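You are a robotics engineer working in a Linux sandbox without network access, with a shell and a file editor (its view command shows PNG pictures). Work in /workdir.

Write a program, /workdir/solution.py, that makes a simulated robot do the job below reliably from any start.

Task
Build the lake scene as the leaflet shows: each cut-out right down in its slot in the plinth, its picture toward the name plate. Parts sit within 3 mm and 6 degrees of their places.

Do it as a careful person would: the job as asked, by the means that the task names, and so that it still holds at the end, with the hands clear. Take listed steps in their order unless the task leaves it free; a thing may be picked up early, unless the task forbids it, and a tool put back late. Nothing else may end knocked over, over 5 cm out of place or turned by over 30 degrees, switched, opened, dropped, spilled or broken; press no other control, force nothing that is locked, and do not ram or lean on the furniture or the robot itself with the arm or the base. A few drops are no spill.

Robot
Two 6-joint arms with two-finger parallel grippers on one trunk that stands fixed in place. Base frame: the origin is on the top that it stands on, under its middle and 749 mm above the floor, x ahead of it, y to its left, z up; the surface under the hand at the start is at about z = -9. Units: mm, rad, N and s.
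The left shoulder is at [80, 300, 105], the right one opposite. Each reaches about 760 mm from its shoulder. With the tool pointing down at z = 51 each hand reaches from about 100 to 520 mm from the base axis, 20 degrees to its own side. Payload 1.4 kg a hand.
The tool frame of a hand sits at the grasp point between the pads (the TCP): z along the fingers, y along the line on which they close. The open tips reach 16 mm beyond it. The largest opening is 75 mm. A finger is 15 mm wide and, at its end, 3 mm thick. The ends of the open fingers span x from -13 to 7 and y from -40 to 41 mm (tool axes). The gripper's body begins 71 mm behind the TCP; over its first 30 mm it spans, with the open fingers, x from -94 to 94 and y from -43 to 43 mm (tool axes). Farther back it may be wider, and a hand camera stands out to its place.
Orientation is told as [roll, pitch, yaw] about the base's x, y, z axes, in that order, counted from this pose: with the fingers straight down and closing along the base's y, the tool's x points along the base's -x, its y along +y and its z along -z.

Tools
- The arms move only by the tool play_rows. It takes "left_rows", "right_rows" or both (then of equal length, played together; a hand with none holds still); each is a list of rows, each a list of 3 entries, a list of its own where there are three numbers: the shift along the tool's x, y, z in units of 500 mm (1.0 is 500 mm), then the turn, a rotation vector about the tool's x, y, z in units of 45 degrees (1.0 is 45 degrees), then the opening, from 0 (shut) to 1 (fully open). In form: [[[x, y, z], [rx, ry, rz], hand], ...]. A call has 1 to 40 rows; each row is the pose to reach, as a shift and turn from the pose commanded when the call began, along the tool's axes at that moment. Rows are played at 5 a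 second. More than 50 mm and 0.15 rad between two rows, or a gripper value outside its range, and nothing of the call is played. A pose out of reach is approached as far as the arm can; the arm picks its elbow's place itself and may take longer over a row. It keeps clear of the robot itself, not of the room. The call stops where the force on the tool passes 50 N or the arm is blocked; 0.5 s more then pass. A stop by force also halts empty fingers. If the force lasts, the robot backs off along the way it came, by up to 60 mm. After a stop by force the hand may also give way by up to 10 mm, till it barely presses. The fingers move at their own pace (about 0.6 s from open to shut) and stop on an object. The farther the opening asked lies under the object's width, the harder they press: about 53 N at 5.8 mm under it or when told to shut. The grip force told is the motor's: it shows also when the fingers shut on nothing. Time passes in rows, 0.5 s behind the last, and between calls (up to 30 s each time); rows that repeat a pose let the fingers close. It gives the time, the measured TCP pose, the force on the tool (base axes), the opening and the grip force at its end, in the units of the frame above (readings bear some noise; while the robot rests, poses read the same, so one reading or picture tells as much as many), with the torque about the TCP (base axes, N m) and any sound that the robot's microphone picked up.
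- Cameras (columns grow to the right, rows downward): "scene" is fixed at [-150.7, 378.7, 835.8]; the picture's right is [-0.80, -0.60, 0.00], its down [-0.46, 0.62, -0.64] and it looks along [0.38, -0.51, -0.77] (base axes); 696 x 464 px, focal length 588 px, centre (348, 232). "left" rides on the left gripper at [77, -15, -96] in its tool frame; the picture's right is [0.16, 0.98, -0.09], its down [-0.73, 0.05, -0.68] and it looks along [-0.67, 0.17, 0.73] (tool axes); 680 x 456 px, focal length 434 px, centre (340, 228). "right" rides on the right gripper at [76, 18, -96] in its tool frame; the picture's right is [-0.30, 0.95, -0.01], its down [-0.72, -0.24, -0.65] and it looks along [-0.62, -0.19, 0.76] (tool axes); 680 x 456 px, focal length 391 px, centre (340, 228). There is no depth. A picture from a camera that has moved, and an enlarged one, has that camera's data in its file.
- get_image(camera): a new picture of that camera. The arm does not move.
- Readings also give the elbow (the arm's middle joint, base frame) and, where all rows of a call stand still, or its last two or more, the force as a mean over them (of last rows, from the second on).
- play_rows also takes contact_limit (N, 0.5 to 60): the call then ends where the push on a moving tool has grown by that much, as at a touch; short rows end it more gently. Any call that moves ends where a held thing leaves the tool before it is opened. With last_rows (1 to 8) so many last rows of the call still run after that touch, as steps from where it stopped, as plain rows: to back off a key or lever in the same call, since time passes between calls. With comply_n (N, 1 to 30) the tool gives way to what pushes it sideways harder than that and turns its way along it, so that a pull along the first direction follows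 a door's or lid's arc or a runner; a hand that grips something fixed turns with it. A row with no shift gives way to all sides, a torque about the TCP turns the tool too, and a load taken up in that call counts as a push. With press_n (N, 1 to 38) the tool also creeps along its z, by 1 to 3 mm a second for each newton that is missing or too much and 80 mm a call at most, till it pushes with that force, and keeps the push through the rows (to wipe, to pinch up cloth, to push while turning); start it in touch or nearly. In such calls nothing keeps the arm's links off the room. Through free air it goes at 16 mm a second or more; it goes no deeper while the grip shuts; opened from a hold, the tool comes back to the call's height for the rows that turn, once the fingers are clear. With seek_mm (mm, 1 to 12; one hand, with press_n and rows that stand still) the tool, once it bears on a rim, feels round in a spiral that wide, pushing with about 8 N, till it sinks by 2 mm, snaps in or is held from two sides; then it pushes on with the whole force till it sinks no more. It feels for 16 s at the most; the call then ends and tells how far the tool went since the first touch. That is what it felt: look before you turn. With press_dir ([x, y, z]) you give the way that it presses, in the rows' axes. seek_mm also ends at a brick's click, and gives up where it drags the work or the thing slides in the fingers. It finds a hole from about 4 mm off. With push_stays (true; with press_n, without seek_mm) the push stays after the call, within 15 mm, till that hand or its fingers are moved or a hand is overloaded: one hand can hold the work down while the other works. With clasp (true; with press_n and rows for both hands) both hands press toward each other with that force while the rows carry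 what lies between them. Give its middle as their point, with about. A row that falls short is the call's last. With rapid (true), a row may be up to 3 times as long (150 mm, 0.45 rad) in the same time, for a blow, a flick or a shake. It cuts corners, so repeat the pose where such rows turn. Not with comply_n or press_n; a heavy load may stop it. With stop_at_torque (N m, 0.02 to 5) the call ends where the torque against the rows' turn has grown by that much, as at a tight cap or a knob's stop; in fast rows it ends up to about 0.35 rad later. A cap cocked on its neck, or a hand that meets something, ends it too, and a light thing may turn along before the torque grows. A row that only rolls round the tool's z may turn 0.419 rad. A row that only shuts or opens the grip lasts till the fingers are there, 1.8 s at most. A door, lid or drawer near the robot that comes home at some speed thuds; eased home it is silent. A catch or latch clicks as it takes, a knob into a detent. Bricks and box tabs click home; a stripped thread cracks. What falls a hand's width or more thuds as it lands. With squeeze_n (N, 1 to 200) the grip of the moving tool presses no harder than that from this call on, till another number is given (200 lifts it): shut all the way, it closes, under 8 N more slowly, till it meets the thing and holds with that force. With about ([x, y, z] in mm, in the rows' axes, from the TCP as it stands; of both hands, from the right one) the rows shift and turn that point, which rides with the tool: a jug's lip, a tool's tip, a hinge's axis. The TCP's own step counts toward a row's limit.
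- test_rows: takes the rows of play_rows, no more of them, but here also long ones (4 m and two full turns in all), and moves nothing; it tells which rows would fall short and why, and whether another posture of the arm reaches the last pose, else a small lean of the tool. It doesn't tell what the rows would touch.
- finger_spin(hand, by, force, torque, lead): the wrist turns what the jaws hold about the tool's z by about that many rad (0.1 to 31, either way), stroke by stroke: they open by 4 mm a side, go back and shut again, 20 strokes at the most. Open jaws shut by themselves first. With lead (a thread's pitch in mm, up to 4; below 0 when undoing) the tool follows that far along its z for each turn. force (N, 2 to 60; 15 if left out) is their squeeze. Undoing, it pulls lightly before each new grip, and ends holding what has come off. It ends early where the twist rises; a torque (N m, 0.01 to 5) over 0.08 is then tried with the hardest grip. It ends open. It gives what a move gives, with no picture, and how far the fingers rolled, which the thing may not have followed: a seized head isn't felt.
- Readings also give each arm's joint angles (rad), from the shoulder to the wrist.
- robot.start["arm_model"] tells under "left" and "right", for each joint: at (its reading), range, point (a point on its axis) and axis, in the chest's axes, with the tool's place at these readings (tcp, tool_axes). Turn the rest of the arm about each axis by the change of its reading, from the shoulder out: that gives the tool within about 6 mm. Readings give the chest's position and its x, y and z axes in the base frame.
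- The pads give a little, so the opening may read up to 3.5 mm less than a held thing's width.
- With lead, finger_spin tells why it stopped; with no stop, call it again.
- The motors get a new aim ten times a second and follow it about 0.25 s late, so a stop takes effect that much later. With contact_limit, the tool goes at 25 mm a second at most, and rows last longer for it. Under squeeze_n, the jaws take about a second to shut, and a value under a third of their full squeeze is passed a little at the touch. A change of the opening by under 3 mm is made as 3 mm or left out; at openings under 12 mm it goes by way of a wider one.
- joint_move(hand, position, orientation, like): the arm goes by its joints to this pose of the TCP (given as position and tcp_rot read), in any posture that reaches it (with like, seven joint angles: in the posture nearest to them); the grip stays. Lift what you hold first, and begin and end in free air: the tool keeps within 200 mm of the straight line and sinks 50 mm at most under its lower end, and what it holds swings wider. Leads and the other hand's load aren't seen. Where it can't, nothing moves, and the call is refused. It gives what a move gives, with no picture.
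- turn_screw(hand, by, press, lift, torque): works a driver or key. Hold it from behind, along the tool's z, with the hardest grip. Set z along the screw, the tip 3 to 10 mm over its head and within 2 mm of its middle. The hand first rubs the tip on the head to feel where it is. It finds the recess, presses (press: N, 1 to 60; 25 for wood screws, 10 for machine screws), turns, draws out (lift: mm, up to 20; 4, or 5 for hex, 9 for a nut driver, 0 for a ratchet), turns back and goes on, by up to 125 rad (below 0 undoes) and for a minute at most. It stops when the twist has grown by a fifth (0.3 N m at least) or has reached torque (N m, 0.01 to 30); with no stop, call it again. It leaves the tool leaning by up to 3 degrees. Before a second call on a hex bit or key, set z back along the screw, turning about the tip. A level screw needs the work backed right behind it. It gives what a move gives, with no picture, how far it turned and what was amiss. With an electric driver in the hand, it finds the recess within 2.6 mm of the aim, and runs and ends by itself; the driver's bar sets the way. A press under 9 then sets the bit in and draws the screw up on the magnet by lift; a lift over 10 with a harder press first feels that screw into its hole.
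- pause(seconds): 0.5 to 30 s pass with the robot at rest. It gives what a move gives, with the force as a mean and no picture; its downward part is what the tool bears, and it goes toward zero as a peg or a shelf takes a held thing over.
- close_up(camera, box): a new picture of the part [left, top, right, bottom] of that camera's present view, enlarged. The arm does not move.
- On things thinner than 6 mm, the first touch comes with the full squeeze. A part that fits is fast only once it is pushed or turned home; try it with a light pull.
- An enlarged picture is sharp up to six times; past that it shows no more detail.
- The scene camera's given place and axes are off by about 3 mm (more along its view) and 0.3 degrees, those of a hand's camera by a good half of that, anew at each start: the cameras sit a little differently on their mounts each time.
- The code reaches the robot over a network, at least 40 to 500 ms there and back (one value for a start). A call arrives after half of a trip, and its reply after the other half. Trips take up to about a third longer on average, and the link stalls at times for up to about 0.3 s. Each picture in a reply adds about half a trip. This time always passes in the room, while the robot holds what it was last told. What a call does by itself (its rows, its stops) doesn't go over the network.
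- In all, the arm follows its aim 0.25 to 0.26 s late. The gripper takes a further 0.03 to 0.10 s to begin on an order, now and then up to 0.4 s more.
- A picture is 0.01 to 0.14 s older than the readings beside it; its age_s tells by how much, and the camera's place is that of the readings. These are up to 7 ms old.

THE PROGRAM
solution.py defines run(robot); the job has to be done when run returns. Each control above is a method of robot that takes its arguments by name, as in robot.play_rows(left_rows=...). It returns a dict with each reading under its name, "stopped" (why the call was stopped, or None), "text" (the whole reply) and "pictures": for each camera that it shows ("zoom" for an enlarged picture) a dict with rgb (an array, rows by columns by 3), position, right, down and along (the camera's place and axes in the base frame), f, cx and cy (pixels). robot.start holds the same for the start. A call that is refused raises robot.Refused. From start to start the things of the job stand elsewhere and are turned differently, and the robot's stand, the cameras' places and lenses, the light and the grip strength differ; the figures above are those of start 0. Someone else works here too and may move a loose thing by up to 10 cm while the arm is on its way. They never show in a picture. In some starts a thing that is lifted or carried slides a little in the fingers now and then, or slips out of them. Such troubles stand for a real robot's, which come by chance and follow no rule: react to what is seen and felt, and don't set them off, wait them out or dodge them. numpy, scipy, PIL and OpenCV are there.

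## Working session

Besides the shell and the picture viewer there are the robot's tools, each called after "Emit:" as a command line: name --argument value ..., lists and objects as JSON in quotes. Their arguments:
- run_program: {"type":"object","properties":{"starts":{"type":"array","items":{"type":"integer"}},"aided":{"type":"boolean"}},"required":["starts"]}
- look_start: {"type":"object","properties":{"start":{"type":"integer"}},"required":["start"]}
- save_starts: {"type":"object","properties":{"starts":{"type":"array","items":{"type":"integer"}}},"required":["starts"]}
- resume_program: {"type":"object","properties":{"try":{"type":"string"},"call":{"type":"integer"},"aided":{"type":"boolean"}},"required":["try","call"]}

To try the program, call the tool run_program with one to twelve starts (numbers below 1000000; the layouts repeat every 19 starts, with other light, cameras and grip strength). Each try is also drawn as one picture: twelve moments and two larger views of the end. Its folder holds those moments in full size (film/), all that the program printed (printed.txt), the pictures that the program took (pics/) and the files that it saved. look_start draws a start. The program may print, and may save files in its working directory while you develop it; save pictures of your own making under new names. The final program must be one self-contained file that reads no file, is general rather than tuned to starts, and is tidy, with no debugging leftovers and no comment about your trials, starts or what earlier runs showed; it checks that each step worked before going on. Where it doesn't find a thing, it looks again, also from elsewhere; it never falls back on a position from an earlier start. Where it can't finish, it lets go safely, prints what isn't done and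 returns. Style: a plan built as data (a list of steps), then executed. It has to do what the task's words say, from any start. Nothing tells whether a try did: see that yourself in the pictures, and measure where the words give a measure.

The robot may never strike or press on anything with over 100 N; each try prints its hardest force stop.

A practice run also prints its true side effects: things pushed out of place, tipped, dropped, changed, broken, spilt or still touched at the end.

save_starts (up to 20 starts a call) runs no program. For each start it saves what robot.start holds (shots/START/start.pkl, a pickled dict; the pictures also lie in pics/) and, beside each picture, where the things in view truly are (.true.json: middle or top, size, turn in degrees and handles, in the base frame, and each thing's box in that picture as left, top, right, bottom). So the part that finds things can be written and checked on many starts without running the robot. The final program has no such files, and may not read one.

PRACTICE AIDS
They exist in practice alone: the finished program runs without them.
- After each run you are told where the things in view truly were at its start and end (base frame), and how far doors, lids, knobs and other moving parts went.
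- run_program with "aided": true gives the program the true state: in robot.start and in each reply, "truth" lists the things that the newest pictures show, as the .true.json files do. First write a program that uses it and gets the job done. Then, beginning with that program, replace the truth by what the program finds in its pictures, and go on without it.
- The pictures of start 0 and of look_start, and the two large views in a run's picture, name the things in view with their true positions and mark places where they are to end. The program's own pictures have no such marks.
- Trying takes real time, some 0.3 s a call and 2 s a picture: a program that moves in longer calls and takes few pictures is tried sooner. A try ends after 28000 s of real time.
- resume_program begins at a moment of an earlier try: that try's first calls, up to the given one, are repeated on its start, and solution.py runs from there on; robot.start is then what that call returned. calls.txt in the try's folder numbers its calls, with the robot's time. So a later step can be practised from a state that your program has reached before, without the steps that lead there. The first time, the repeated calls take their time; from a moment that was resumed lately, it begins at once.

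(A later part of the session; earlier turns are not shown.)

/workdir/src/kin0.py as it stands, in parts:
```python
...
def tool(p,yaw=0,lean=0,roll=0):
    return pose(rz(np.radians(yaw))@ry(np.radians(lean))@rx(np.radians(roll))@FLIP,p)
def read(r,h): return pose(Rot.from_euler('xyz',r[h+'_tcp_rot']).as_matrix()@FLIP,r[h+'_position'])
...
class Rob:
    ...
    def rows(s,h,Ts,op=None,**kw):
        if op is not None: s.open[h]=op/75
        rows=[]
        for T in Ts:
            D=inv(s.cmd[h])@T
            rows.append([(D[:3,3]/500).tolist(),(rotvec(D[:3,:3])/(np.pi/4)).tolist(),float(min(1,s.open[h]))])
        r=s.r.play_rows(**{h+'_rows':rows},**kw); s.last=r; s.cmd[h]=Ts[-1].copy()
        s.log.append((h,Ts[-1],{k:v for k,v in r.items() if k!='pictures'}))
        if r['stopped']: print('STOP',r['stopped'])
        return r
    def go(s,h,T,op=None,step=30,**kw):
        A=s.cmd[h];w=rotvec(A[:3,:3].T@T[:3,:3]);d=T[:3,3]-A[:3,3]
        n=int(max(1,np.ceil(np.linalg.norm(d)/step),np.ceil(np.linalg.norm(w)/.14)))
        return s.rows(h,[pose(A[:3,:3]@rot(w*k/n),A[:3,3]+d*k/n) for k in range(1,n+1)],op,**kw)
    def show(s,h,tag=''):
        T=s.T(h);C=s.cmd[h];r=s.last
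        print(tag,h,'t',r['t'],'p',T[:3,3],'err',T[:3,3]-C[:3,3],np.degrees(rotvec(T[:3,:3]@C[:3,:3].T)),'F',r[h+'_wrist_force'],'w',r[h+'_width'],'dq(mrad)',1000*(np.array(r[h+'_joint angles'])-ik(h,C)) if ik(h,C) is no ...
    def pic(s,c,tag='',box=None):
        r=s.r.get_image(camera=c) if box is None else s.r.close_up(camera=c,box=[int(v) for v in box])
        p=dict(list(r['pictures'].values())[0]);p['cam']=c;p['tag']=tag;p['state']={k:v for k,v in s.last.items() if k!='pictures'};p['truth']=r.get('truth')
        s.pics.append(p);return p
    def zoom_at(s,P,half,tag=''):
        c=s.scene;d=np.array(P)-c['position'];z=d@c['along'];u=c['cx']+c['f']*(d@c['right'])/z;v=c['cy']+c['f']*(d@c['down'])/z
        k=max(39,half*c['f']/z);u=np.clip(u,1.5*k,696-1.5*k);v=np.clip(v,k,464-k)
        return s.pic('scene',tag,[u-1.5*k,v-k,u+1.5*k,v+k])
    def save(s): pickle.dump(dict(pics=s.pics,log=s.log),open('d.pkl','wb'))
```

Emit:
run_program --starts '[10]' --aided true

```text
start 10: the program ran to its end; ended at 57 s after 76 calls; force stops 0; side effects: none; picture: runs/004_start10/film.png
truly, at the start (base frame, mm): slotted plinth middle [276.0, -69.0, 22.0], turned 150.0 degrees; sky cut-out middle [391.0, -288.0, 76.0], turned -90.0 degrees; mountain cut-out middle [341.0, -288.0, 60.0], turned 90.0 degrees; hill cut-out middle [391.0, 180.0, 43.0], turned 90.0 degrees; maple cut-out middle [344.0, 133.0, 65.0], turned -90.0 degrees; pine cut-out middle [343.0, 230.0, 60.0], turned 90.0 degrees; lake cut-out middle [295.0, 181.0, 30.0], turned 90.0 degrees; boat cut-out middle [246.0, -243.0, 48.0], turned 90.0 degrees; swan cut-out middle [248.0, 227.0, 38.0], turned -90.0 degrees; reed cut-out middle [293.0, -338.0, 38.0], turned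 90.0 degrees; tent cut-out middle [247.0, 136.0, 33.0], turned 90.0 degrees; brush pot middle [325.0, 400.0, 47.0], turned 68.0 degrees; lake scene work board middle [318.0, -54.0, 11.0], turned -90.0 degrees; lake scene leaflet middle [569.0, -58.0, 135.0], turned -88.0 degrees; glue bottle middle [651.0, -417.0, 87.0], turned -140.0 degrees
truly, at the end (base frame, mm): slotted plinth middle [276.0, -69.0, 22.0], turned 150.0 degrees; sky cut-out middle [391.0, -288.0, 76.0], turned -90.0 degrees; mountain cut-out middle [341.0, -288.0, 60.0], turned 90.0 degrees; hill cut-out middle [391.0, 180.0, 43.0], turned 90.0 degrees; maple cut-out middle [344.0, 133.0, 65.0], turned -90.0 degrees; pine cut-out middle [343.0, 230.0, 60.0], turned 90.0 degrees; lake cut-out middle [295.0, 181.0, 30.0], turned 90.0 degrees; boat cut-out middle [246.0, -243.0, 48.0], turned 90.0 degrees; swan cut-out middle [248.0, 227.0, 38.0], turned -90.0 degrees; reed cut-out middle [293.0, -338.0, 38.0], turned 90.0 degrees; tent cut-out middle [247.0, 136.0, 33.0], turned 90.0 degrees; brush pot middle [325.0, 400.0, 47.0], turned 68.0 degrees; lake scene work board middle [318.0, -54.0, 11.0], turned -90.0 degrees; lake scene leaflet middle [569.0, -58.0, 135.0], turned -88.0 degrees; glue bottle middle [651.0, -417.0, 87.0], turned -140.0 degrees
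.48]
ax2 -1 left t 46.6 p [309.9 205.3 117.9] err [ 29.9 225.3   2.9] [ 4.3  -0.4   0.09] F [0.4, 0.1, -1.2] w 3.9 dq(mrad) [-482.27 -549.55    0.    752.83 -169.87   68.2  -479.48]
ax2 -1 left t 47.4 p [309.1 205.7 117.1] err [ 29.1 225.7   3.1] [ 4.3  -0.28  0.09] F [1.4, -1.0, 1.2] w 3.9 dq(mrad) [-481.27 -550.78    0.    752.57 -167.38   68.2  -479.48]
ax2 -1 left t 48.1 p [309.3 205.8 116.3] err [ 29.3 225.8   3.3] [ 4.41 -0.28  0.09] F [1.3, -1.5, 1.6] w 3.9 dq(mrad) [-482.27 -550.04    0.    749.36 -165.91   68.2  -479.48]
ax2 -1 left t 48.9 p [309.  206.1 115.2] err [ 29.  226.1   3.2] [ 4.41 -0.28  0.09] F [2.7, -3.4, 1.8] w 3.9 dq(mrad) [-482.27 -549.32    0.    749.19 -165.47   68.2  -479.48]
ax2 -1 left t 49.7 p [309.  205.7 114.7] err [ 29.  225.7   3.7] [ 4.41 -0.28  0.09] F [0.1, 0.2, 0.7] w 3.9 dq(mrad) [-481.27 -546.63    0.    746.07 -164.04   68.2  -479.48]
ax2 -1 left t 50.5 p [308.8 206.1 113.7] err [ 28.8 226.1   3.7] [ 4.41 -0.28  0.09] F [1.9, -1.5, 0.2] w 3.9 dq(mrad) [-482.27 -547.96    0.    744.   -161.63   68.2  -479.48]
ax2 -1 left t 51.2 p [309.9 206.2 112.7] err [ 29.9 226.2   3.7] [ 4.3  -0.4   0.09] F [-1.3, 0.4, 0.2] w 3.9 dq(mrad) [-484.27 -543.32    0.    740.97 -162.24   68.2  -481.48]
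ax2 -1 left t 52.0 p [309.8 206.3 111.8] err [ 29.8 226.3   3.8] [ 4.3  -0.28  0.09] F [1.5, -0.8, 1.1] w 3.9 dq(mrad) [-484.27 -544.71    0.    738.99 -161.87   68.2  -482.48]
ax2 -1 left t 52.8 p [309.8 206.3 110.9] err [ 29.8 226.3   3.9] [ 4.3  -0.28  0.09] F [0.0, 0.4, 1.5] w 3.9 dq(mrad) [-484.27 -544.12    0.    738.04 -160.52   68.2  -482.48]
ax2 -1 left t 53.6 p [310.3 206.7 110.3] err [ 30.3 226.7   4.3] [ 4.3  -0.4   0.09] F [0.5, -1.3, 1.3] w 3.9 dq(mrad) [-486.27 -543.56    0.    736.14 -160.18   68.2  -482.48]
ax2 1 left t 54.3 p [310.1 206.9 111.1] err [ 30.1 226.9   4.1] [ 4.3  -0.4   0.09] F [-0.8, 0.6, -0.7] w 3.9 dq(mrad) [-486.27 -544.12    0.    738.04 -160.52   68.2  -484.48]
ax2 1 left t 55.1 p [310.2 206.3 111.7] err [ 30.2 226.3   3.7] [ 4.3  -0.4  -0.03] F [-1.2, 0.7, -1.7] w 3.9 dq(mrad) [-484.27 -544.71    0.    740.99 -162.87   68.2  -484.48]
ax2 1 left t 55.9 p [309.7 206.2 112. ] err [ 29.7 226.2   3. ] [ 4.3  -0.4  -0.03] F [-0.2, 1.0, -0.8] w 3.9 dq(mrad) [-484.27 -545.32    0.    745.97 -166.24   68.2  -482.48]
ax2 1 left t 56.6 p [310.  206.1 113.5] err [ 30.  226.1   3.5] [ 4.3  -0.4  -0.03] F [-1.6, 1.0, -2.1] w 3.9 dq(mrad) [-484.27 -545.96    0.    744.   -164.63   68.2  -484.48]
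30.146856784820557
```

```bash
cd /workdir; cat runs/004*/printed.txt | cut -c1-260
```

```text
[0.   0.43 0.   1.26 1.44 1.57 0.01] [0.005, 0.435, 0.0, 1.265, 1.443, 1.567, 0.005]
[0.   0.07 0.   1.73 1.34 1.57 0.01] [0.005, 0.07, 0.0, 1.731, 1.344, 1.569, 0.009]
 left t 1.2 p [332.1 298.9 164.5] err [ 2.1 -1.1 -0.5] [-0.17  0.    0.  ] F [5.1, 0.7, 2.3] w 75.0 dq(mrad) [ 2.    8.64  0.   -8.55  0.32 -3.8   2.  ]
dict_keys(['stopped', 'text', 't', 'left_position', 'left_tcp_rot', 'left_wrist_force', 'left_ft_torque', 'left_width', 'left_gripper_force', 'left_joint angles', 'left_elbow', 'right_position', 'right_tcp_rot', 'right_wrist_force', 'right_ft_torque', 'right_w
left_position: [332.1, 298.9, 164.5]
left_tcp_rot: [-0.003, 0.0, 0.0]
left_wrist_force: [5.1, 0.7, 2.3]
left_ft_torque: [0.01, 0.01, 0.0]
left_width: 75.0
left_gripper_force: 0.0
left_joint angles: [0.002, 0.18, 0.0, 1.471, 1.491, 1.567, 0.002]
left_elbow: [127.1, 300.0, 365.1]
right_position: [305.8, -298.1, 130.6]
right_tcp_rot: [0.002, 0.003, -0.004]
right_wrist_force: [-0.3, -0.6, 0.2]
right_ft_torque: [0.0, -0.01, -0.02]
right_width: 75.0
right_gripper_force: 0.0
right_joint angles: [0.005, 0.07, 0.0, 1.731, 1.344, 1.569, 0.009]
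right_elbow: [98.0, -300.0, 368.1]
left joints allow a turn about the tool's z of: [2.094, -2.094]
chest position: [0.2, 0.0, 104.8]
chest axes: [[1.0, 0.0, 0.0], [0.0, 1.0, 0.0], [0.0, 0.0, 1.0]] 0.5739483833312988
 left t 2.8 p [250.1 198.7 170.9] err [ 0.1 -1.3  0.9] [-0.57  0.11 -0.06] F [1.4, 0.8, 1.5] w 75.0 dq(mrad) [ -2.71   0.07   0.    -3.89   0.22 -10.8   -3.71]
1.9429726600646973
 left t 5.8 p [309.7 289.4 169.1] err [-0.3 -0.6 -0.9] [0.11 0.   0.1 ] F [0.3, -0.7, -0.1] w 75.0 dq(mrad) [ 2.89  0.48  0.    3.46 -4.53  2.2   6.68]
 left t 6.7 p [310.  289.8 177.4] err [  0.   -0.2 -42.6] [-24.73  -0.27  -0.1 ] F [-1.2, 1.2, -0.7] w 75.0 dq(mrad) [-211.73 -157.74    0.    167.66 -251.85 -367.33 -274.49]
 left t 7.7 p [308.1 280.6 178.1] err [ 28.1 220.6   8.1] [ 4.53 -0.52 -0.2 ] F [3.4, 0.4, 1.8] w 75.0 dq(mrad) [-611.88 -396.7     0.    450.19  -38.08   77.2  -613.08]
 left t 9.6 p [310.  205.9 114.5] err [ 30.  225.9   4.5] [ 4.58 -0.23 -0.02] F [-0.1, 0.0, 1.2] w 3.9 dq(mrad) [-482.27 -540.96    0.    737.   -156.63   70.2  -481.48]
ax0 1 left t 10.6 p [310.8 206.5 113.9] err [ 29.8 226.5   3.9] [ 4.58 -0.22  0.09] F [-1.2, 0.1, 0.1] w 3.9 dq(mrad) [-484.26 -541.64    0.    739.34 -159.29   70.2  -480.47]
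ax0 1 left t 11.4 p [311.3 206.5 112.8] err [ 29.3 226.5   2.8] [ 4.7  -0.11  0.21] F [-2.0, 1.0, -0.2] w 3.9 dq(mrad) [-482.26 -540.33    0.    743.71 -162.97   70.2  -478.46]
ax0 1 left t 12.2 p [311.8 206.3 112.9] err [ 28.8 226.3   2.9] [ 4.58 -0.11  0.21] F [-2.5, 0.2, -0.1] w 3.9 dq(mrad) [-480.26 -542.05    0.    747.12 -164.67   70.2  -476.46]
ax0 1 left t 12.9 p [313.5 206.3 113.3] err [ 29.5 226.3   3.3] [ 4.58 -0.16  0.21] F [-2.2, -0.1, -0.3] w 3.9 dq(mrad) [-481.26 -539.78    0.    745.57 -166.39   70.2  -476.47]
ax0 1 left t 13.7 p [314.4 205.8 113.5] err [ 29.4 225.8   3.5] [ 4.58 -0.16  0.21] F [-2.3, 1.1, -0.7] w 3.9 dq(mrad) [-479.27 -540.53    0.    745.06 -168.12   70.2  -474.48]
ax0 1 left t 14.5 p [315.  205.3 112.7] err [ 29.  225.3   2.7] [ 4.58 -0.16  0.21] F [-2.8, 0.0, -1.6] w 3.9 dq(mrad) [-477.29 -539.31    0.    747.6  -171.88   70.2  -472.49]
ax0 -1 left t 15.2 p [314.9 205.3 112.8] err [ 29.9 225.3   2.8] [ 4.58 -0.16  0.21] F [-0.8, -0.9, -0.6] w 3.9 dq(mrad) [-479.27 -536.53    0.    745.06 -170.12   70.2  -474.48]
ax0 -1 left t 16.0 p [314.4 205.3 113. ] err [ 30.4 225.3   3. ] [ 4.58 -0.17  0.1 ] F [0.8, -0.4, 0.3] w 3.9 dq(mrad) [-480.26 -535.78    0.    742.57 -168.39   70.2  -476.47]
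ax0 -1 left t 16.8 p [313.7 206.  113.1] err [ 30.7 226.    3.1] [ 4.58 -0.17  0.1 ] F [2.0, -2.1, 0.2] w 3.9 dq(mrad) [-482.26 -537.05    0.    741.12 -166.67   70.2  -478.46]
ax0 -1 left t 17.6 p [313.3 205.7 113.1] err [ 31.3 225.7   3.1] [ 4.58 -0.17 -0.02] F [1.5, -1.5, 0.2] w 3.9 dq(mrad) [-482.26 -535.33    0.    738.71 -164.97   70.2  -480.46]
ax0 -1 left t 18.3 p [311.6 206.1 112.9] err [ 30.6 226.1   2.9] [ 4.58 -0.17 -0.02] F [3.8, -2.4, 0.7] w 3.9 dq(mrad) [-484.26 -537.64    0.    739.34 -163.29   70.2  -482.47]
ax0 -1 left t 19.2 p [310.4 206.6 113.1] err [ 30.4 226.6   3.1] [ 4.41 -0.23  0.09] F [2.6, -3.8, -0.2] w 3.9 dq(mrad) [-486.27 -541.96    0.    741.   -161.63   68.2  -482.48]
ax0 -1 left t 20.0 p [309.5 206.7 113.6] err [ 30.5 226.7   3.6] [ 4.41 -0.29 -0.02] F [2.7, -0.5, 0.9] w 3.9 dq(mrad) [-486.29 -543.31    0.    739.7  -161.99   68.2  -486.49]
ax0 -1 left t 20.9 p [307.9 206.3 113.6] err [ 29.9 226.3   3.6] [ 4.41 -0.29 -0.02] F [4.2, -3.1, 1.8] w 3.9 dq(mrad) [-485.31 -545.67    0.    740.44 -160.36   68.2  -485.51]
ax0 -1 left t 21.7 p [307.9 206.2 113.6] err [ 30.9 226.2   3.6] [ 4.41 -0.29 -0.02] F [2.1, -1.4, -0.2] w 3.9 dq(mrad) [-487.33 -543.05    0.    736.21 -158.76   68.2  -487.53]
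ax0 -1 left t 22.4 p [306.6 206.3 113.9] err [ 30.6 226.3   3.9] [ 4.3  -0.29 -0.02] F [1.8, -0.4, 1.1] w 3.9 dq(mrad) [-487.36 -545.45    0.    738.02 -157.17   68.2  -487.56]
ax0 1 left t 23.2 p [307.3 206.1 113.6] err [ 30.3 226.1   3.6] [ 4.3  -0.4  -0.03] F [-0.8, 0.7, 0.7] w 3.9 dq(mrad) [-485.33 -548.05    0.    742.21 -159.76   68.2  -485.53]
ax0 1 left t 24.0 p [307.9 206.  113.6] err [ 29.9 226.    3.6] [ 4.3  -0.4  -0.03] F [-2.6, 2.5, -1.7] w 3.9 dq(mrad) [-483.31 -547.67    0.    742.44 -161.36   68.2  -483.51]
ax0 1 left t 24.8 p [309.  205.9 113.2] err [ 30.  225.9   3.2] [ 4.3  -0.4   0.09] F [-1.5, 1.0, -0.9] w 3.9 dq(mrad) [-483.29 -546.31    0.    743.7  -164.99   68.2  -481.49]
ax0 1 left t 25.5 p [309.2 206.2 113.1] err [ 29.2 226.2   3.1] [ 4.3  -0.4   0.09] F [-0.2, 0.7, 0.3] w 3.9 dq(mrad) [-482.27 -547.96    0.    749.   -166.63   68.2  -479.48]
ax1 1 left t 26.4 p [309.8 206.7 113. ] err [ 29.8 225.7   3. ] [ 4.3  -0.4   0.09] F [-0.4, -0.4, -1.4] w 3.9 dq(mrad) [-483.05 -543.57    0.    741.89 -163.92   68.2  -480.26]
ax1 1 left t 27.2 p [310.  207.7 113. ] err [ 30.  225.7   3. ] [ 4.3  -0.4   0.09] F [0.8, -0.6, 0.9] w 3.9 dq(mrad) [-486.83 -540.2     0.    736.84 -163.24   68.2  -484.04]
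ax1 1 left t 27.9 p [309.7 208.7 113.8] err [ 29.7 225.7   3.8] [ 4.3  -0.4   0.09] F [0.1, -1.3, -0.6] w 3.9 dq(mrad) [-487.6  -539.86    0.    727.86 -156.59   68.2  -485.81]
ax1 1 left t 28.7 p [309.7 209.9 113.8] err [ 29.7 225.9   3.8] [ 4.3  -0.4   0.09] F [2.7, -2.7, 0.7] w 3.9 dq(mrad) [-490.37 -537.56    0.    724.95 -155.98   68.2  -488.57]
ax1 1 left t 29.5 p [309.8 210.5 114. ] err [ 29.8 225.5   4. ] [ 4.3  -0.4   0.09] F [1.5, -1.0, 1.3] w 3.9 dq(mrad) [-490.13 -534.28    0.    718.09 -151.41   68.2  -488.34]
ax1 1 left t 30.3 p [310.3 211.7 113.8] err [ 30.3 225.7   3.8] [ 4.3  -0.4   0.09] F [-1.2, -0.9, -2.0] w 3.9 dq(mrad) [-492.89 -532.03    0.    713.3  -148.86   68.2  -491.09]
ax1 -1 left t 31.0 p [309.5 210.8 113.8] err [ 29.5 225.8   3.8] [ 4.3  -0.4  -0.03] F [0.0, 0.6, -0.6] w 3.9 dq(mrad) [-492.13 -536.28    0.    720.09 -151.41   68.2  -490.34]
ax1 -1 left t 31.8 p [310.1 210.6 113.2] err [ 30.1 226.6   3.2] [ 4.3  -0.4  -0.03] F [0.0, 0.7, 0.4] w 3.9 dq(mrad) [-491.37 -537.56    0.    726.95 -155.98   68.2  -491.57]
ax1 -1 left t 32.6 p [309.9 209.9 113.4] err [ 29.9 226.9   3.4] [ 4.3  -0.41 -0.14] F [-1.5, 1.6, -2.0] w 3.9 dq(mrad) [-491.6  -541.86    0.    733.86 -158.59   68.2  -490.81]
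ax1 -1 left t 33.4 p [309.7 208.4 113.8] err [ 29.7 226.4   3.8] [ 4.24 -0.52 -0.15] F [-1.8, 2.6, -2.1] w 3.9 dq(mrad) [-486.83 -546.2     0.    736.84 -161.24   68.2  -489.04]
ax1 -1 left t 34.1 p [309.5 207.1 114. ] err [ 29.5 226.1   4. ] [ 4.24 -0.52 -0.15] F [-1.3, 1.7, -1.0] w 3.9 dq(mrad) [-485.05 -548.57    0.    740.89 -163.92   68.2  -486.26]
ax1 -1 left t 34.9 p [309.3 206.1 113.8] err [ 29.3 226.1   3.8] [ 4.3  -0.52 -0.15] F [-2.6, 2.5, -1.1] w 3.9 dq(mrad) [-482.27 -548.96    0.    746.   -164.63   68.2  -482.48]
ax1 -1 left t 35.7 p [309.4 204.7 113.9] err [ 29.4 225.7   3.9] [ 4.24 -0.52 -0.15] F [-1.8, 1.6, -1.4] w 3.9 dq(mrad) [-480.49 -552.39    0.    751.18 -167.38   68.2  -480.69]
ax1 -1 left t 36.4 p [309.6 204.2 113.6] err [ 29.6 226.2   3.6] [ 4.24 -0.52 -0.15] F [-2.0, 2.7, -1.6] w 3.9 dq(mrad) [-479.69 -554.85    0.    756.43 -170.17   68.2  -479.9 ]
ax1 -1 left t 37.2 p [309.7 203.3 113.4] err [ 29.7 226.3   3.4] [ 4.3  -0.52 -0.03] F [-0.2, 1.6, 1.1] w 3.9 dq(mrad) [-477.9  -555.34    0.    762.75 -175.     68.2  -478.1 ]
ax1 -1 left t 38.0 p [309.6 202.8 113.4] err [ 29.6 226.8   3.4] [ 4.3  -0.4  -0.03] F [-2.5, 2.5, -1.1] w 3.9 dq(mrad) [-477.1  -558.87    0.    768.15 -175.87   68.2  -477.3 ]
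ax1 1 left t 38.8 p [309.7 202.9 113.4] err [ 29.7 225.9   3.4] [ 4.3  -0.51  0.08] F [-1.7, 1.1, -1.8] w 3.9 dq(mrad) [-477.9  -554.34    0.    760.75 -173.     68.2  -476.1 ]
ax1 1 left t 39.5 p [309.9 203.3 113. ] err [ 29.9 225.3   3. ] [ 4.3  -0.51  0.08] F [-0.2, -0.2, 0.4] w 3.9 dq(mrad) [-477.69 -549.85    0.    755.43 -172.17   68.2  -474.9 ]
ax1 1 left t 40.3 p [309.9 204.1 112.8] err [ 29.9 225.1   2.8] [ 4.3  -0.39  0.2 ] F [0.2, -1.4, 1.4] w 3.9 dq(mrad) [-480.49 -546.39    0.    749.18 -169.38   68.2  -476.69]
ax1 1 left t 41.1 p [309.7 205.3 112.6] err [ 29.7 225.3   2.6] [ 4.3  -0.39  0.2 ] F [1.6, -1.6, 0.3] w 3.9 dq(mrad) [-481.27 -543.96    0.    744.   -166.63   68.2  -477.48]
ax2 1 left t 42.0 p [309.7 204.7 114.1] err [ 29.7 224.7   3.1] [ 4.3  -0.4  -0.03] F [-0.3, 0.1, -0.8] w 3.9 dq(mrad) [-479.27 -544.63    0.    744.07 -166.04   68.2  -477.48]
ax2 1 left t 42.7 p [310.  205.1 114.6] err [ 30.  225.1   2.6] [ 4.3  -0.4   0.09] F [-0.5, 0.3, -1.9] w 3.9 dq(mrad) [-481.27 -545.32    0.    747.19 -168.47   68.2  -477.48]
ax2 1 left t 43.5 p [310.3 205.3 116.2] err [ 30.3 225.3   3.2] [ 4.3  -0.4   0.09] F [-1.4, -0.6, -2.0] w 3.9 dq(mrad) [-482.27 -546.04    0.    747.36 -167.91   68.2  -479.48]
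ax2 1 left t 44.3 p [310.  205.4 116.8] err [ 30.  225.4   2.8] [ 4.3  -0.4   0.09] F [-2.3, 1.0, -2.7] w 3.9 dq(mrad) [-482.27 -546.78    0.    748.57 -168.38   68.2  -479.48]
ax2 1 left t 45.1 p [309.4 205.3 117.4] err [ 29.4 225.3   2.4] [ 4.3  -0.4   0.09] F [0.2, 0.8, -1.0] w 3.9 dq(mrad) [-481.27 -549.55    0.    753.83 -171.87   68.2  -479.48]
ax2 1 left t 45.8 p [309.9 205.3 117.9] err [ 29.9 225.3   1.9] [ 4.3  -0.4   0.09] F [-0.1, -1.2, -0.3] w 3.9 dq(mrad) [-482.27 -550.35    0.    758.14 -174.38   68.2  -479.48]
ax2 -1 left t 46.6 p [309.9 205.3 117.9] err [ 29.9 225.3   2.9] [ 4.3  -0.4   0.09] F [0.4, 0.1, -1.2] w 3.9 dq(mrad) [-482.27 -549.55    0.    752.83 -169.87   68.2  -479.48]
ax2 -1 left t 47.4 p [309.1 205.7 117.1] err [ 29.1 225.7   3.1] [ 4.3  -0.28  0.09] F [1.4, -1.0, 1.2] w 3.9 dq(mrad) [-481.27 -550.78    0.    752.57 -167.38   68.2  -479.48]
ax2 -1 left t 48.1 p [309.3 205.8 116.3] err [ 29.3 225.8   3.3] [ 4.41 -0.28  0.09] F [1.3, -1.5, 1.6] w 3.9 dq(mrad) [-482.27 -550.04    0.    749.36 -165.91   68.2  -479.48]
ax2 -1 left t 48.9 p [309.  206.1 115.2] err [ 29.  226.1   3.2] [ 4.41 -0.28  0.09] F [2.7, -3.4, 1.8] w 3.9 dq(mrad) [-482.27 -549.32    0.    749.19 -165.47   68.2  -479.48]
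ax2 -1 left t 49.7 p [309.  205.7 114.7] err [ 29.  225.7   3.7] [ 4.41 -0.28  0.09] F [0.1, 0.2, 0.7] w 3.9 dq(mrad) [-481.27 -546.63    0.    746.07 -164.04   68.2  -479.48]
ax2 -1 left t 50.5 p [308.8 206.1 113.7] err [ 28.8 226.1   3.7] [ 4.41 -0.28  0.09] F [1.9, -1.5, 0.2] w 3.9 dq(mrad) [-482.27 -547.96    0.    744.   -161.63   68.2  -479.48]
ax2 -1 left t 51.2 p [309.9 206.2 112.7] err [ 29.9 226.2   3.7] [ 4.3  -0.4   0.09] F [-1.3, 0.4, 0.2] w 3.9 dq(mrad) [-484.27 -543.32    0.    740.97 -162.24   68.2  -481.48]
ax2 -1 left t 52.0 p [309.8 206.3 111.8] err [ 29.8 226.3   3.8] [ 4.3  -0.28  0.09] F [1.5, -0.8, 1.1] w 3.9 dq(mrad) [-484.27 -544.71    0.    738.99 -161.87   68.2  -482.48]
ax2 -1 left t 52.8 p [309.8 206.3 110.9] err [ 29.8 226.3   3.9] [ 4.3  -0.28  0.09] F [0.0, 0.4, 1.5] w 3.9 dq(mrad) [-484.27 -544.12    0.    738.04 -160.52   68.2  -482.48]
ax2 -1 left t 53.6 p [310.3 206.7 110.3] err [ 30.3 226.7   4.3] [ 4.3  -0.4   0.09] F [0.5, -1.3, 1.3] w 3.9 dq(mrad) [-486.27 -543.56    0.    736.14 -160.18   68.2  -482.48]
ax2 1 left t 54.3 p [310.1 206.9 111.1] err [ 30.1 226.9   4.1] [ 4.3  -0.4   0.09] F [-0.8, 0.6, -0.7] w 3.9 dq(mrad) [-486.27 -544.12    0.    738.04 -160.52   68.2  -484.48]
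ax2 1 left t 55.1 p [310.2 206.3 111.7] err [ 30.2 226.3   3.7] [ 4.3  -0.4  -0.03] F [-1.2, 0.7, -1.7] w 3.9 dq(mrad) [-484.27 -544.71    0.    740.99 -162.87   68.2  -484.48]
ax2 1 left t 55.9 p [309.7 206.2 112. ] err [ 29.7 226.2   3. ] [ 4.3  -0.4  -0.03] F [-0.2, 1.0, -0.8] w 3.9 dq(mrad) [-484.27 -545.32    0.    745.97 -166.24   68.2  -482.48]
ax2 1 left t 56.6 p [310.  206.1 113.5] err [ 30.  226.1   3.5] [ 4.3  -0.4  -0.03] F [-1.6, 1.0, -2.1] w 3.9 dq(mrad) [-484.27 -545.96    0.    744.   -164.63   68.2  -484.48]
30.146856784820557
```

```bash
cd /workdir; cat > mont.py <<'E'
import sys,pickle,cv2,numpy as np,glob
def mont(L,out,cols=2,size=(680,456)):
    L=[cv2.resize(x,size,interpolation=cv2.INTER_AREA) for x in L]
    while len(L)%cols: L.append(np.zeros_like(L[0]))
    cv2.imwrite(out,np.vstack([np.hstack(L[k:k+cols]) for k in range(0,len(L),cols)])[:,:,::-1])
def load(n): return pickle.load(open(glob.glob(f'/workdir/runs/{int(n):03d}_*/d.pkl')[0],'rb'))
if __name__=='__main__':
    P=load(sys.argv[1])['pics']
    idx=[int(a) for a in sys.argv[3:]] or range(len(P))
    L=[]
    for i in idx:
        im=P[i]['rgb'].copy();cv2.putText(im,f"{i} {P[i]['cam']} {P[i]['tag']}",(5,20),0,.6,(255,255,0),2);L.append(im)
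    mont(L,f'pics/{sys.argv[2]}.png',2 if len(L)<=6 else 3,(680,456) if len(L)<=6 else (510,342))
E
python3 mont.py 4 a 0 1 2 3 5 6
```

```text
(no output)
```

View /workdir/pics/a.png

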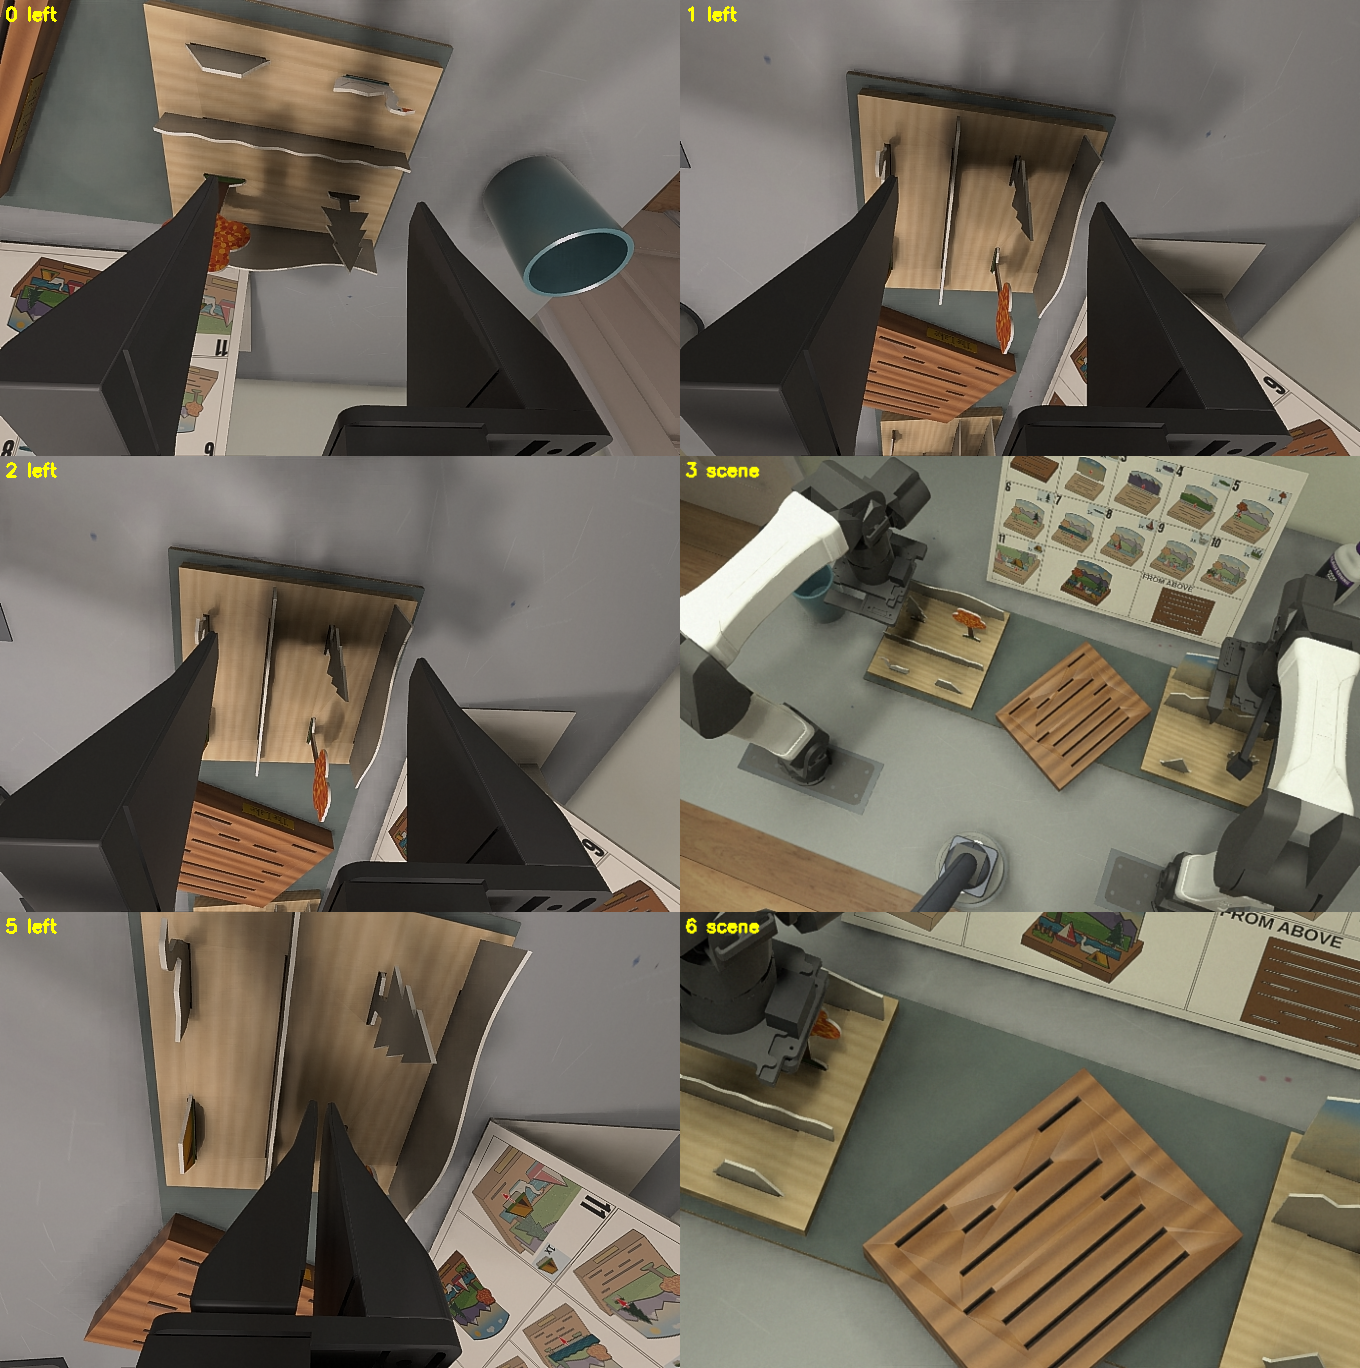

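```bash
cd /workdir; cat > an1.py <<'E'
import json,numpy as np
A={}
for i in range(19):
    T={}
    for c in ('scene','left','right'):
        for x in json.load(open(f'shots/{i}/pics/000_{c}.true.json'))['things']: T[x['name']]=x
    if 'lake scene work board' not in T: continue
    b=T['lake scene work board']; s=b['size'][0]/640
    for n,x in T.items():
        if 'cut' in n or 'plinth' in n or 'board' in n:
            A.setdefault(n,[]).append(np.r_[np.array(x['size'])/s,(np.array(x['foot_top_z'])-b['foot_top_z'][0])/s])
for n,v in A.items(): print(n,np.round(np.mean(v,0),2),len(v))
E
python3 an1.py
python3 - <<'E'
s=open('/workdir/src/kin0.py').read()
s=s.replace("        if r['stopped']: print('STOP',r['stopped'])\n","        if r['stopped']: print('STOP',r['stopped'])\n        if r['stopped'] or np.linalg.norm(s.T(h)[:3,3]-s.cmd[h][:3,3])>9: print('reanchor',s.T(h)[:3,3],s.cmd[h][:3,3]); s.cmd[h]=s.T(h)\n")
open('/workdir/src/kin0.py','w').write(s)
E
cat > src/e2.py <<'E'
def run(robot):
    R=Rob(robot);R.scene=robot.start['pictures']['scene']
    tr={x['name'].split()[0]:x for x in robot.start['truth'] if 'cut' in x['name']}
    R.go('left',tool([300,300,170]));R.go('right',tool([300,-300,175]))
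    R.go('left',tool([150,520,170],60));R.go('right',tool([150,-520,170],-60))
    R.pic('scene','all')
    for P in ([271,-109,30],[340,145,18],[295,-320,18]): R.zoom_at(P,125,'z')
    for dx in(-50,50):
        for dy in (-40,40): R.zoom_at([271+dx,-109+dy,30],65,'pl')
    for n,h,dep,drop in [('maple','left',22,(150,150)),('pine','left',28,(150,70)),('swan','left',36,(130,0)),('tent','left',20,(100,190)),('mountain','left',32,(290,440)),('lake','left',16,(190,470)),('boat','right',32,(120,-130)),('reed','right',30,(120,-190)),('hill','right',22,(190,-560)),('sky','right',22,(330,-560))]:
        x=tr[n];c=np.array(x['centre']);top=x['foot_top_z'][1]
        yaw=-95 if h=='left' else 85
        z=top+16-dep
        R.go(h,tool([c[0],c[1],min(160,top+35)],yaw),op=30);R.show(h,n);R.pic(h,n+' above')
        R.go(h,tool([c[0],c[1],z],yaw),step=10);R.pic(h,n+' at')
        R.go(h,tool([c[0],c[1],z],yaw),op=0);R.show(h,'closed');R.pic(h,n+' closed')
        R.go(h,tool([c[0],c[1],z+22],yaw),step=8);R.show(h,'lift');R.pic(h,n+' lifted');R.zoom_at(c+[0,0,20],70,n)
        R.go(h,tool([min(c[0],320),c[1],165],yaw))
        R.go(h,tool([drop[0]+100,drop[1],165],yaw if abs(drop[1])>300 else yaw))
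        if abs(drop[1])>300: yaw=yaw*.7
        sg=1 if (x['yaw']<0)==(h=='left') else -1
        R.go(h,tool([drop[0],drop[1],z+10],yaw,0,-25*sg));R.pic(h,n+' air');R.zoom_at([drop[0],drop[1],z],70,n)
        R.go(h,R.cmd[h],op=75)
        R.go(h,tool([drop[0]+100,drop[1],165],yaw))
        R.go(h,tool([330,200 if h=='left' else -200,160],yaw))
        t=[y for y in R.pic('scene')['truth'] if y['name']==x['name']];print(t)
        if t: R.zoom_at(t[0]['centre'],max(x['size'])*.6,n+' flat')
        R.save()
    R.go('left',tool([150,520,170],60));R.go('right',tool([150,-520,170],-60))
    for P in ([340,145,18],[295,-320,18]): R.zoom_at(P,115,'empty')
    R.save()
E
cat src/kin0.py src/e2.py > solution.py
```

```text
slotted plinth [187.18 149.    25.8    8.6   34.35] 18
sky cut-out [168.07   1.97 123.25  12.38 135.63] 18
mountain cut-out [168.07   1.97  92.58  12.38 105.12] 18
hill cut-out [168.07   1.97  60.2   12.32  72.42] 18
maple cut-out [ 54.73   1.97 101.07  12.32 113.56] 18
pine cut-out [ 38.2    1.97  92.58  11.96 105.18] 14
lake cut-out [168.07   1.97  34.9   12.38  47.38] 18
boat cut-out [47.85  1.97 69.7  12.33 82.1 ] 14
swan cut-out [47.88  1.97 50.67 11.72 63.27] 18
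reed cut-out [44.04  1.97 50.67 12.32 63.  ] 18
tent cut-out [49.68  1.97 41.08 12.32 53.57] 18
lake scene work board [640.   190.96  22.95   0.    22.9 ] 18
```

Emit:
run_program --starts '[5]' --aided true

```text
start 5: the program ran to its end; ended at 194 s after 206 calls; force stops 2, the hardest at 88 N; side effects: none; picture: runs/005_start5/film.png
truly, at the start (base frame, mm): slotted plinth middle [271.0, -109.0, 17.0], turned 171.0 degrees; sky cut-out middle [368.0, -327.0, 72.0], turned -95.0 degrees; mountain cut-out middle [410.0, 140.0, 56.0], turned -95.0 degrees; hill cut-out middle [319.0, -323.0, 39.0], turned -95.0 degrees; maple cut-out middle [359.0, 96.0, 60.0], turned -95.0 degrees; pine cut-out middle [366.0, 193.0, 55.0], turned 85.0 degrees; lake cut-out middle [314.0, 149.0, 26.0], turned 85.0 degrees; boat cut-out middle [228.0, -269.0, 44.0], turned 85.0 degrees; swan cut-out middle [271.0, 199.0, 34.0], turned -95.0 degrees; reed cut-out middle [266.0, -368.0, 34.0], turned 85.0 degrees; tent cut-out middle [262.0, 108.0, 29.0], turned 85.0 degrees; lake scene work board middle [316.0, -87.0, 6.0], turned -95.0 degrees; lake scene leaflet middle [586.0, -81.0, 136.0], turned -100.0 degrees
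truly, at the end (base frame, mm): slotted plinth middle [250.0, -112.0, 18.0], turned 173.0 degrees; sky cut-out middle [470.0, -474.0, -5.0], turned -90.0 degrees; mountain cut-out middle [359.0, 148.0, 56.0], turned -90.0 degrees; hill cut-out middle [205.0, -550.0, -5.0], turned -118.0 degrees; maple cut-out middle [149.0, 136.0, -4.0], turned -100.0 degrees; pine cut-out middle [114.0, 44.0, -5.0], turned 97.0 degrees; lake cut-out middle [110.0, -56.0, -4.0], turned 92.0 degrees; boat cut-out middle [214.0, -272.0, 45.0], turned 90.0 degrees; swan cut-out middle [215.0, 195.0, 35.0], turned -90.0 degrees; reed cut-out middle [130.0, -238.0, -5.0], turned 177.0 degrees; tent cut-out middle [215.0, 105.0, 31.0], turned 90.0 degrees; label middle [47.0, -755.0, 70.0], turned -95.0 degrees; label feeder middle [95.0, -760.0, 32.0], turned -95.0 degrees
3.2, 3.1, 26.0] w 0.4 dq(mrad) [-0.64 -1.53  0.    0.73  1.14 -0.09 -2.11]
reanchor [ 235.9 -263.9  159.6] [ 228. -269.  165.]
[{'name': 'boat cut-out', 'centre': [210.0, -272.0, 45.0], 'size': [50.0, 2.0, 73.0], 'yaw': 90.0, 'tilt': 2, 'foot_top_z': [8.0, 82.0]}]
reed right t 137.1 p [ 263.8 -370.9   94.6] err [-2.2 -2.9 -0.4] [-0.1   0.12  0.2 ] F [2.0, 0.1, -0.2] w 30.2 dq(mrad) [-12.8   -6.1    0.     6.59   0.92   2.2  -18.28]
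closed right t 140.2 p [ 259.6 -369.3   45.8] err [-6.4 -1.3 -0.2] [ 0.22  1.19 -0.03] F [0.7, -0.4, 1.3] w 1.5 dq(mrad) [-9.8  -2.61  0.    4.77 19.24 -1.8  -9.28]
lift right t 141.6 p [ 265.4 -369.4   66.9] err [-0.6 -1.4 -1.1] [ 0.13  0.16 -0.03] F [-0.7, -0.2, -1.3] w 1.5 dq(mrad) [-9.8   4.01  0.    2.84 -1.44 -1.8  -9.28]
reanchor [ 151.3 -192.    88.7] [ 120. -190.   56.]
[{'name': 'reed cut-out', 'centre': [130.0, -238.0, -5.0], 'size': [46.0, 2.0, 53.0], 'yaw': 177.0, 'tilt': 90, 'foot_top_z': [-6.0, -4.0]}]
hill right t 153.5 p [ 315.8 -323.3  109.3] err [-3.2 -0.3  4.3] [-0.29  0.03 -0.49] F [0.3, 0.6, 2.1] w 30.6 dq(mrad) [  2.53 -11.52   0.    -3.93  15.85   5.2   11.06]
reanchor [ 310.7 -323.2   69.1] [ 319. -323.   64.]
closed right t 156.6 p [ 310.7 -323.2   69.1] err [0. 0. 0.] [0. 0. 0.] F [0.6, 0.3, 1.2] w 1.3 dq(mrad) [-1.3  -0.51  0.   -0.63  0.2  -1.87 -1.35]
lift right t 158.0 p [ 322.4 -322.2   85.1] err [ 3.4  0.8 -0.9] [ 0.17 -0.65  0.08] F [-2.4, 0.8, -1.3] w 1.3 dq(mrad) [  0.53   2.91   0.     0.42 -13.92  -1.8   -0.94]
reanchor [ 298.8 -501.   166.2] [ 290. -560.  165.]
[{'name': 'hill cut-out', 'centre': [205.0, -550.0, -5.0], 'size': [176.0, 2.0, 63.0], 'yaw': -118.0, 'tilt': 90, 'foot_top_z': [-6.0, -4.0]}]
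sky right t 172.2 p [ 369.4 -321.8  156.9] err [ 1.4  5.2 -3.1] [ 0.09 -0.29  0.89] F [-3.2, -1.1, -1.7] w 29.6 dq(mrad) [ 15.76  -2.32   0.    13.61 -16.88  -1.8   -1.71]
closed right t 174.9 p [ 362.3 -322.8  128.9] err [-5.7  4.2 -1.1] [0.11 1.43 0.94] F [0.1, -0.4, 1.0] w 1.1 dq(mrad) [13.76 -2.26  0.    7.72 18.95 -3.8  -3.71]
lift right t 176.3 p [ 367.2 -321.9  149.2] err [-0.8  5.1 -2.8] [ 0.23 -0.02  1.12] F [-2.7, -0.3, -2.0] w 0.9 dq(mrad) [ 15.76  -5.49   0.    16.19 -10.29  -3.8   -3.71]
reanchor [ 398.4 -487.   160.4] [ 430. -560.  165.]
reanchor [ 396.9 -488.4  159. ] [ 330. -560.  140.]
reanchor [ 398.9 -497.2  157.5] [ 430. -560.  165.]
[{'name': 'sky cut-out', 'centre': [470.0, -474.0, -5.0], 'size': [176.0, 2.0, 129.0], 'yaw': -90.0, 'tilt': 90, 'foot_top_z': [-6.0, -4.0]}]
```

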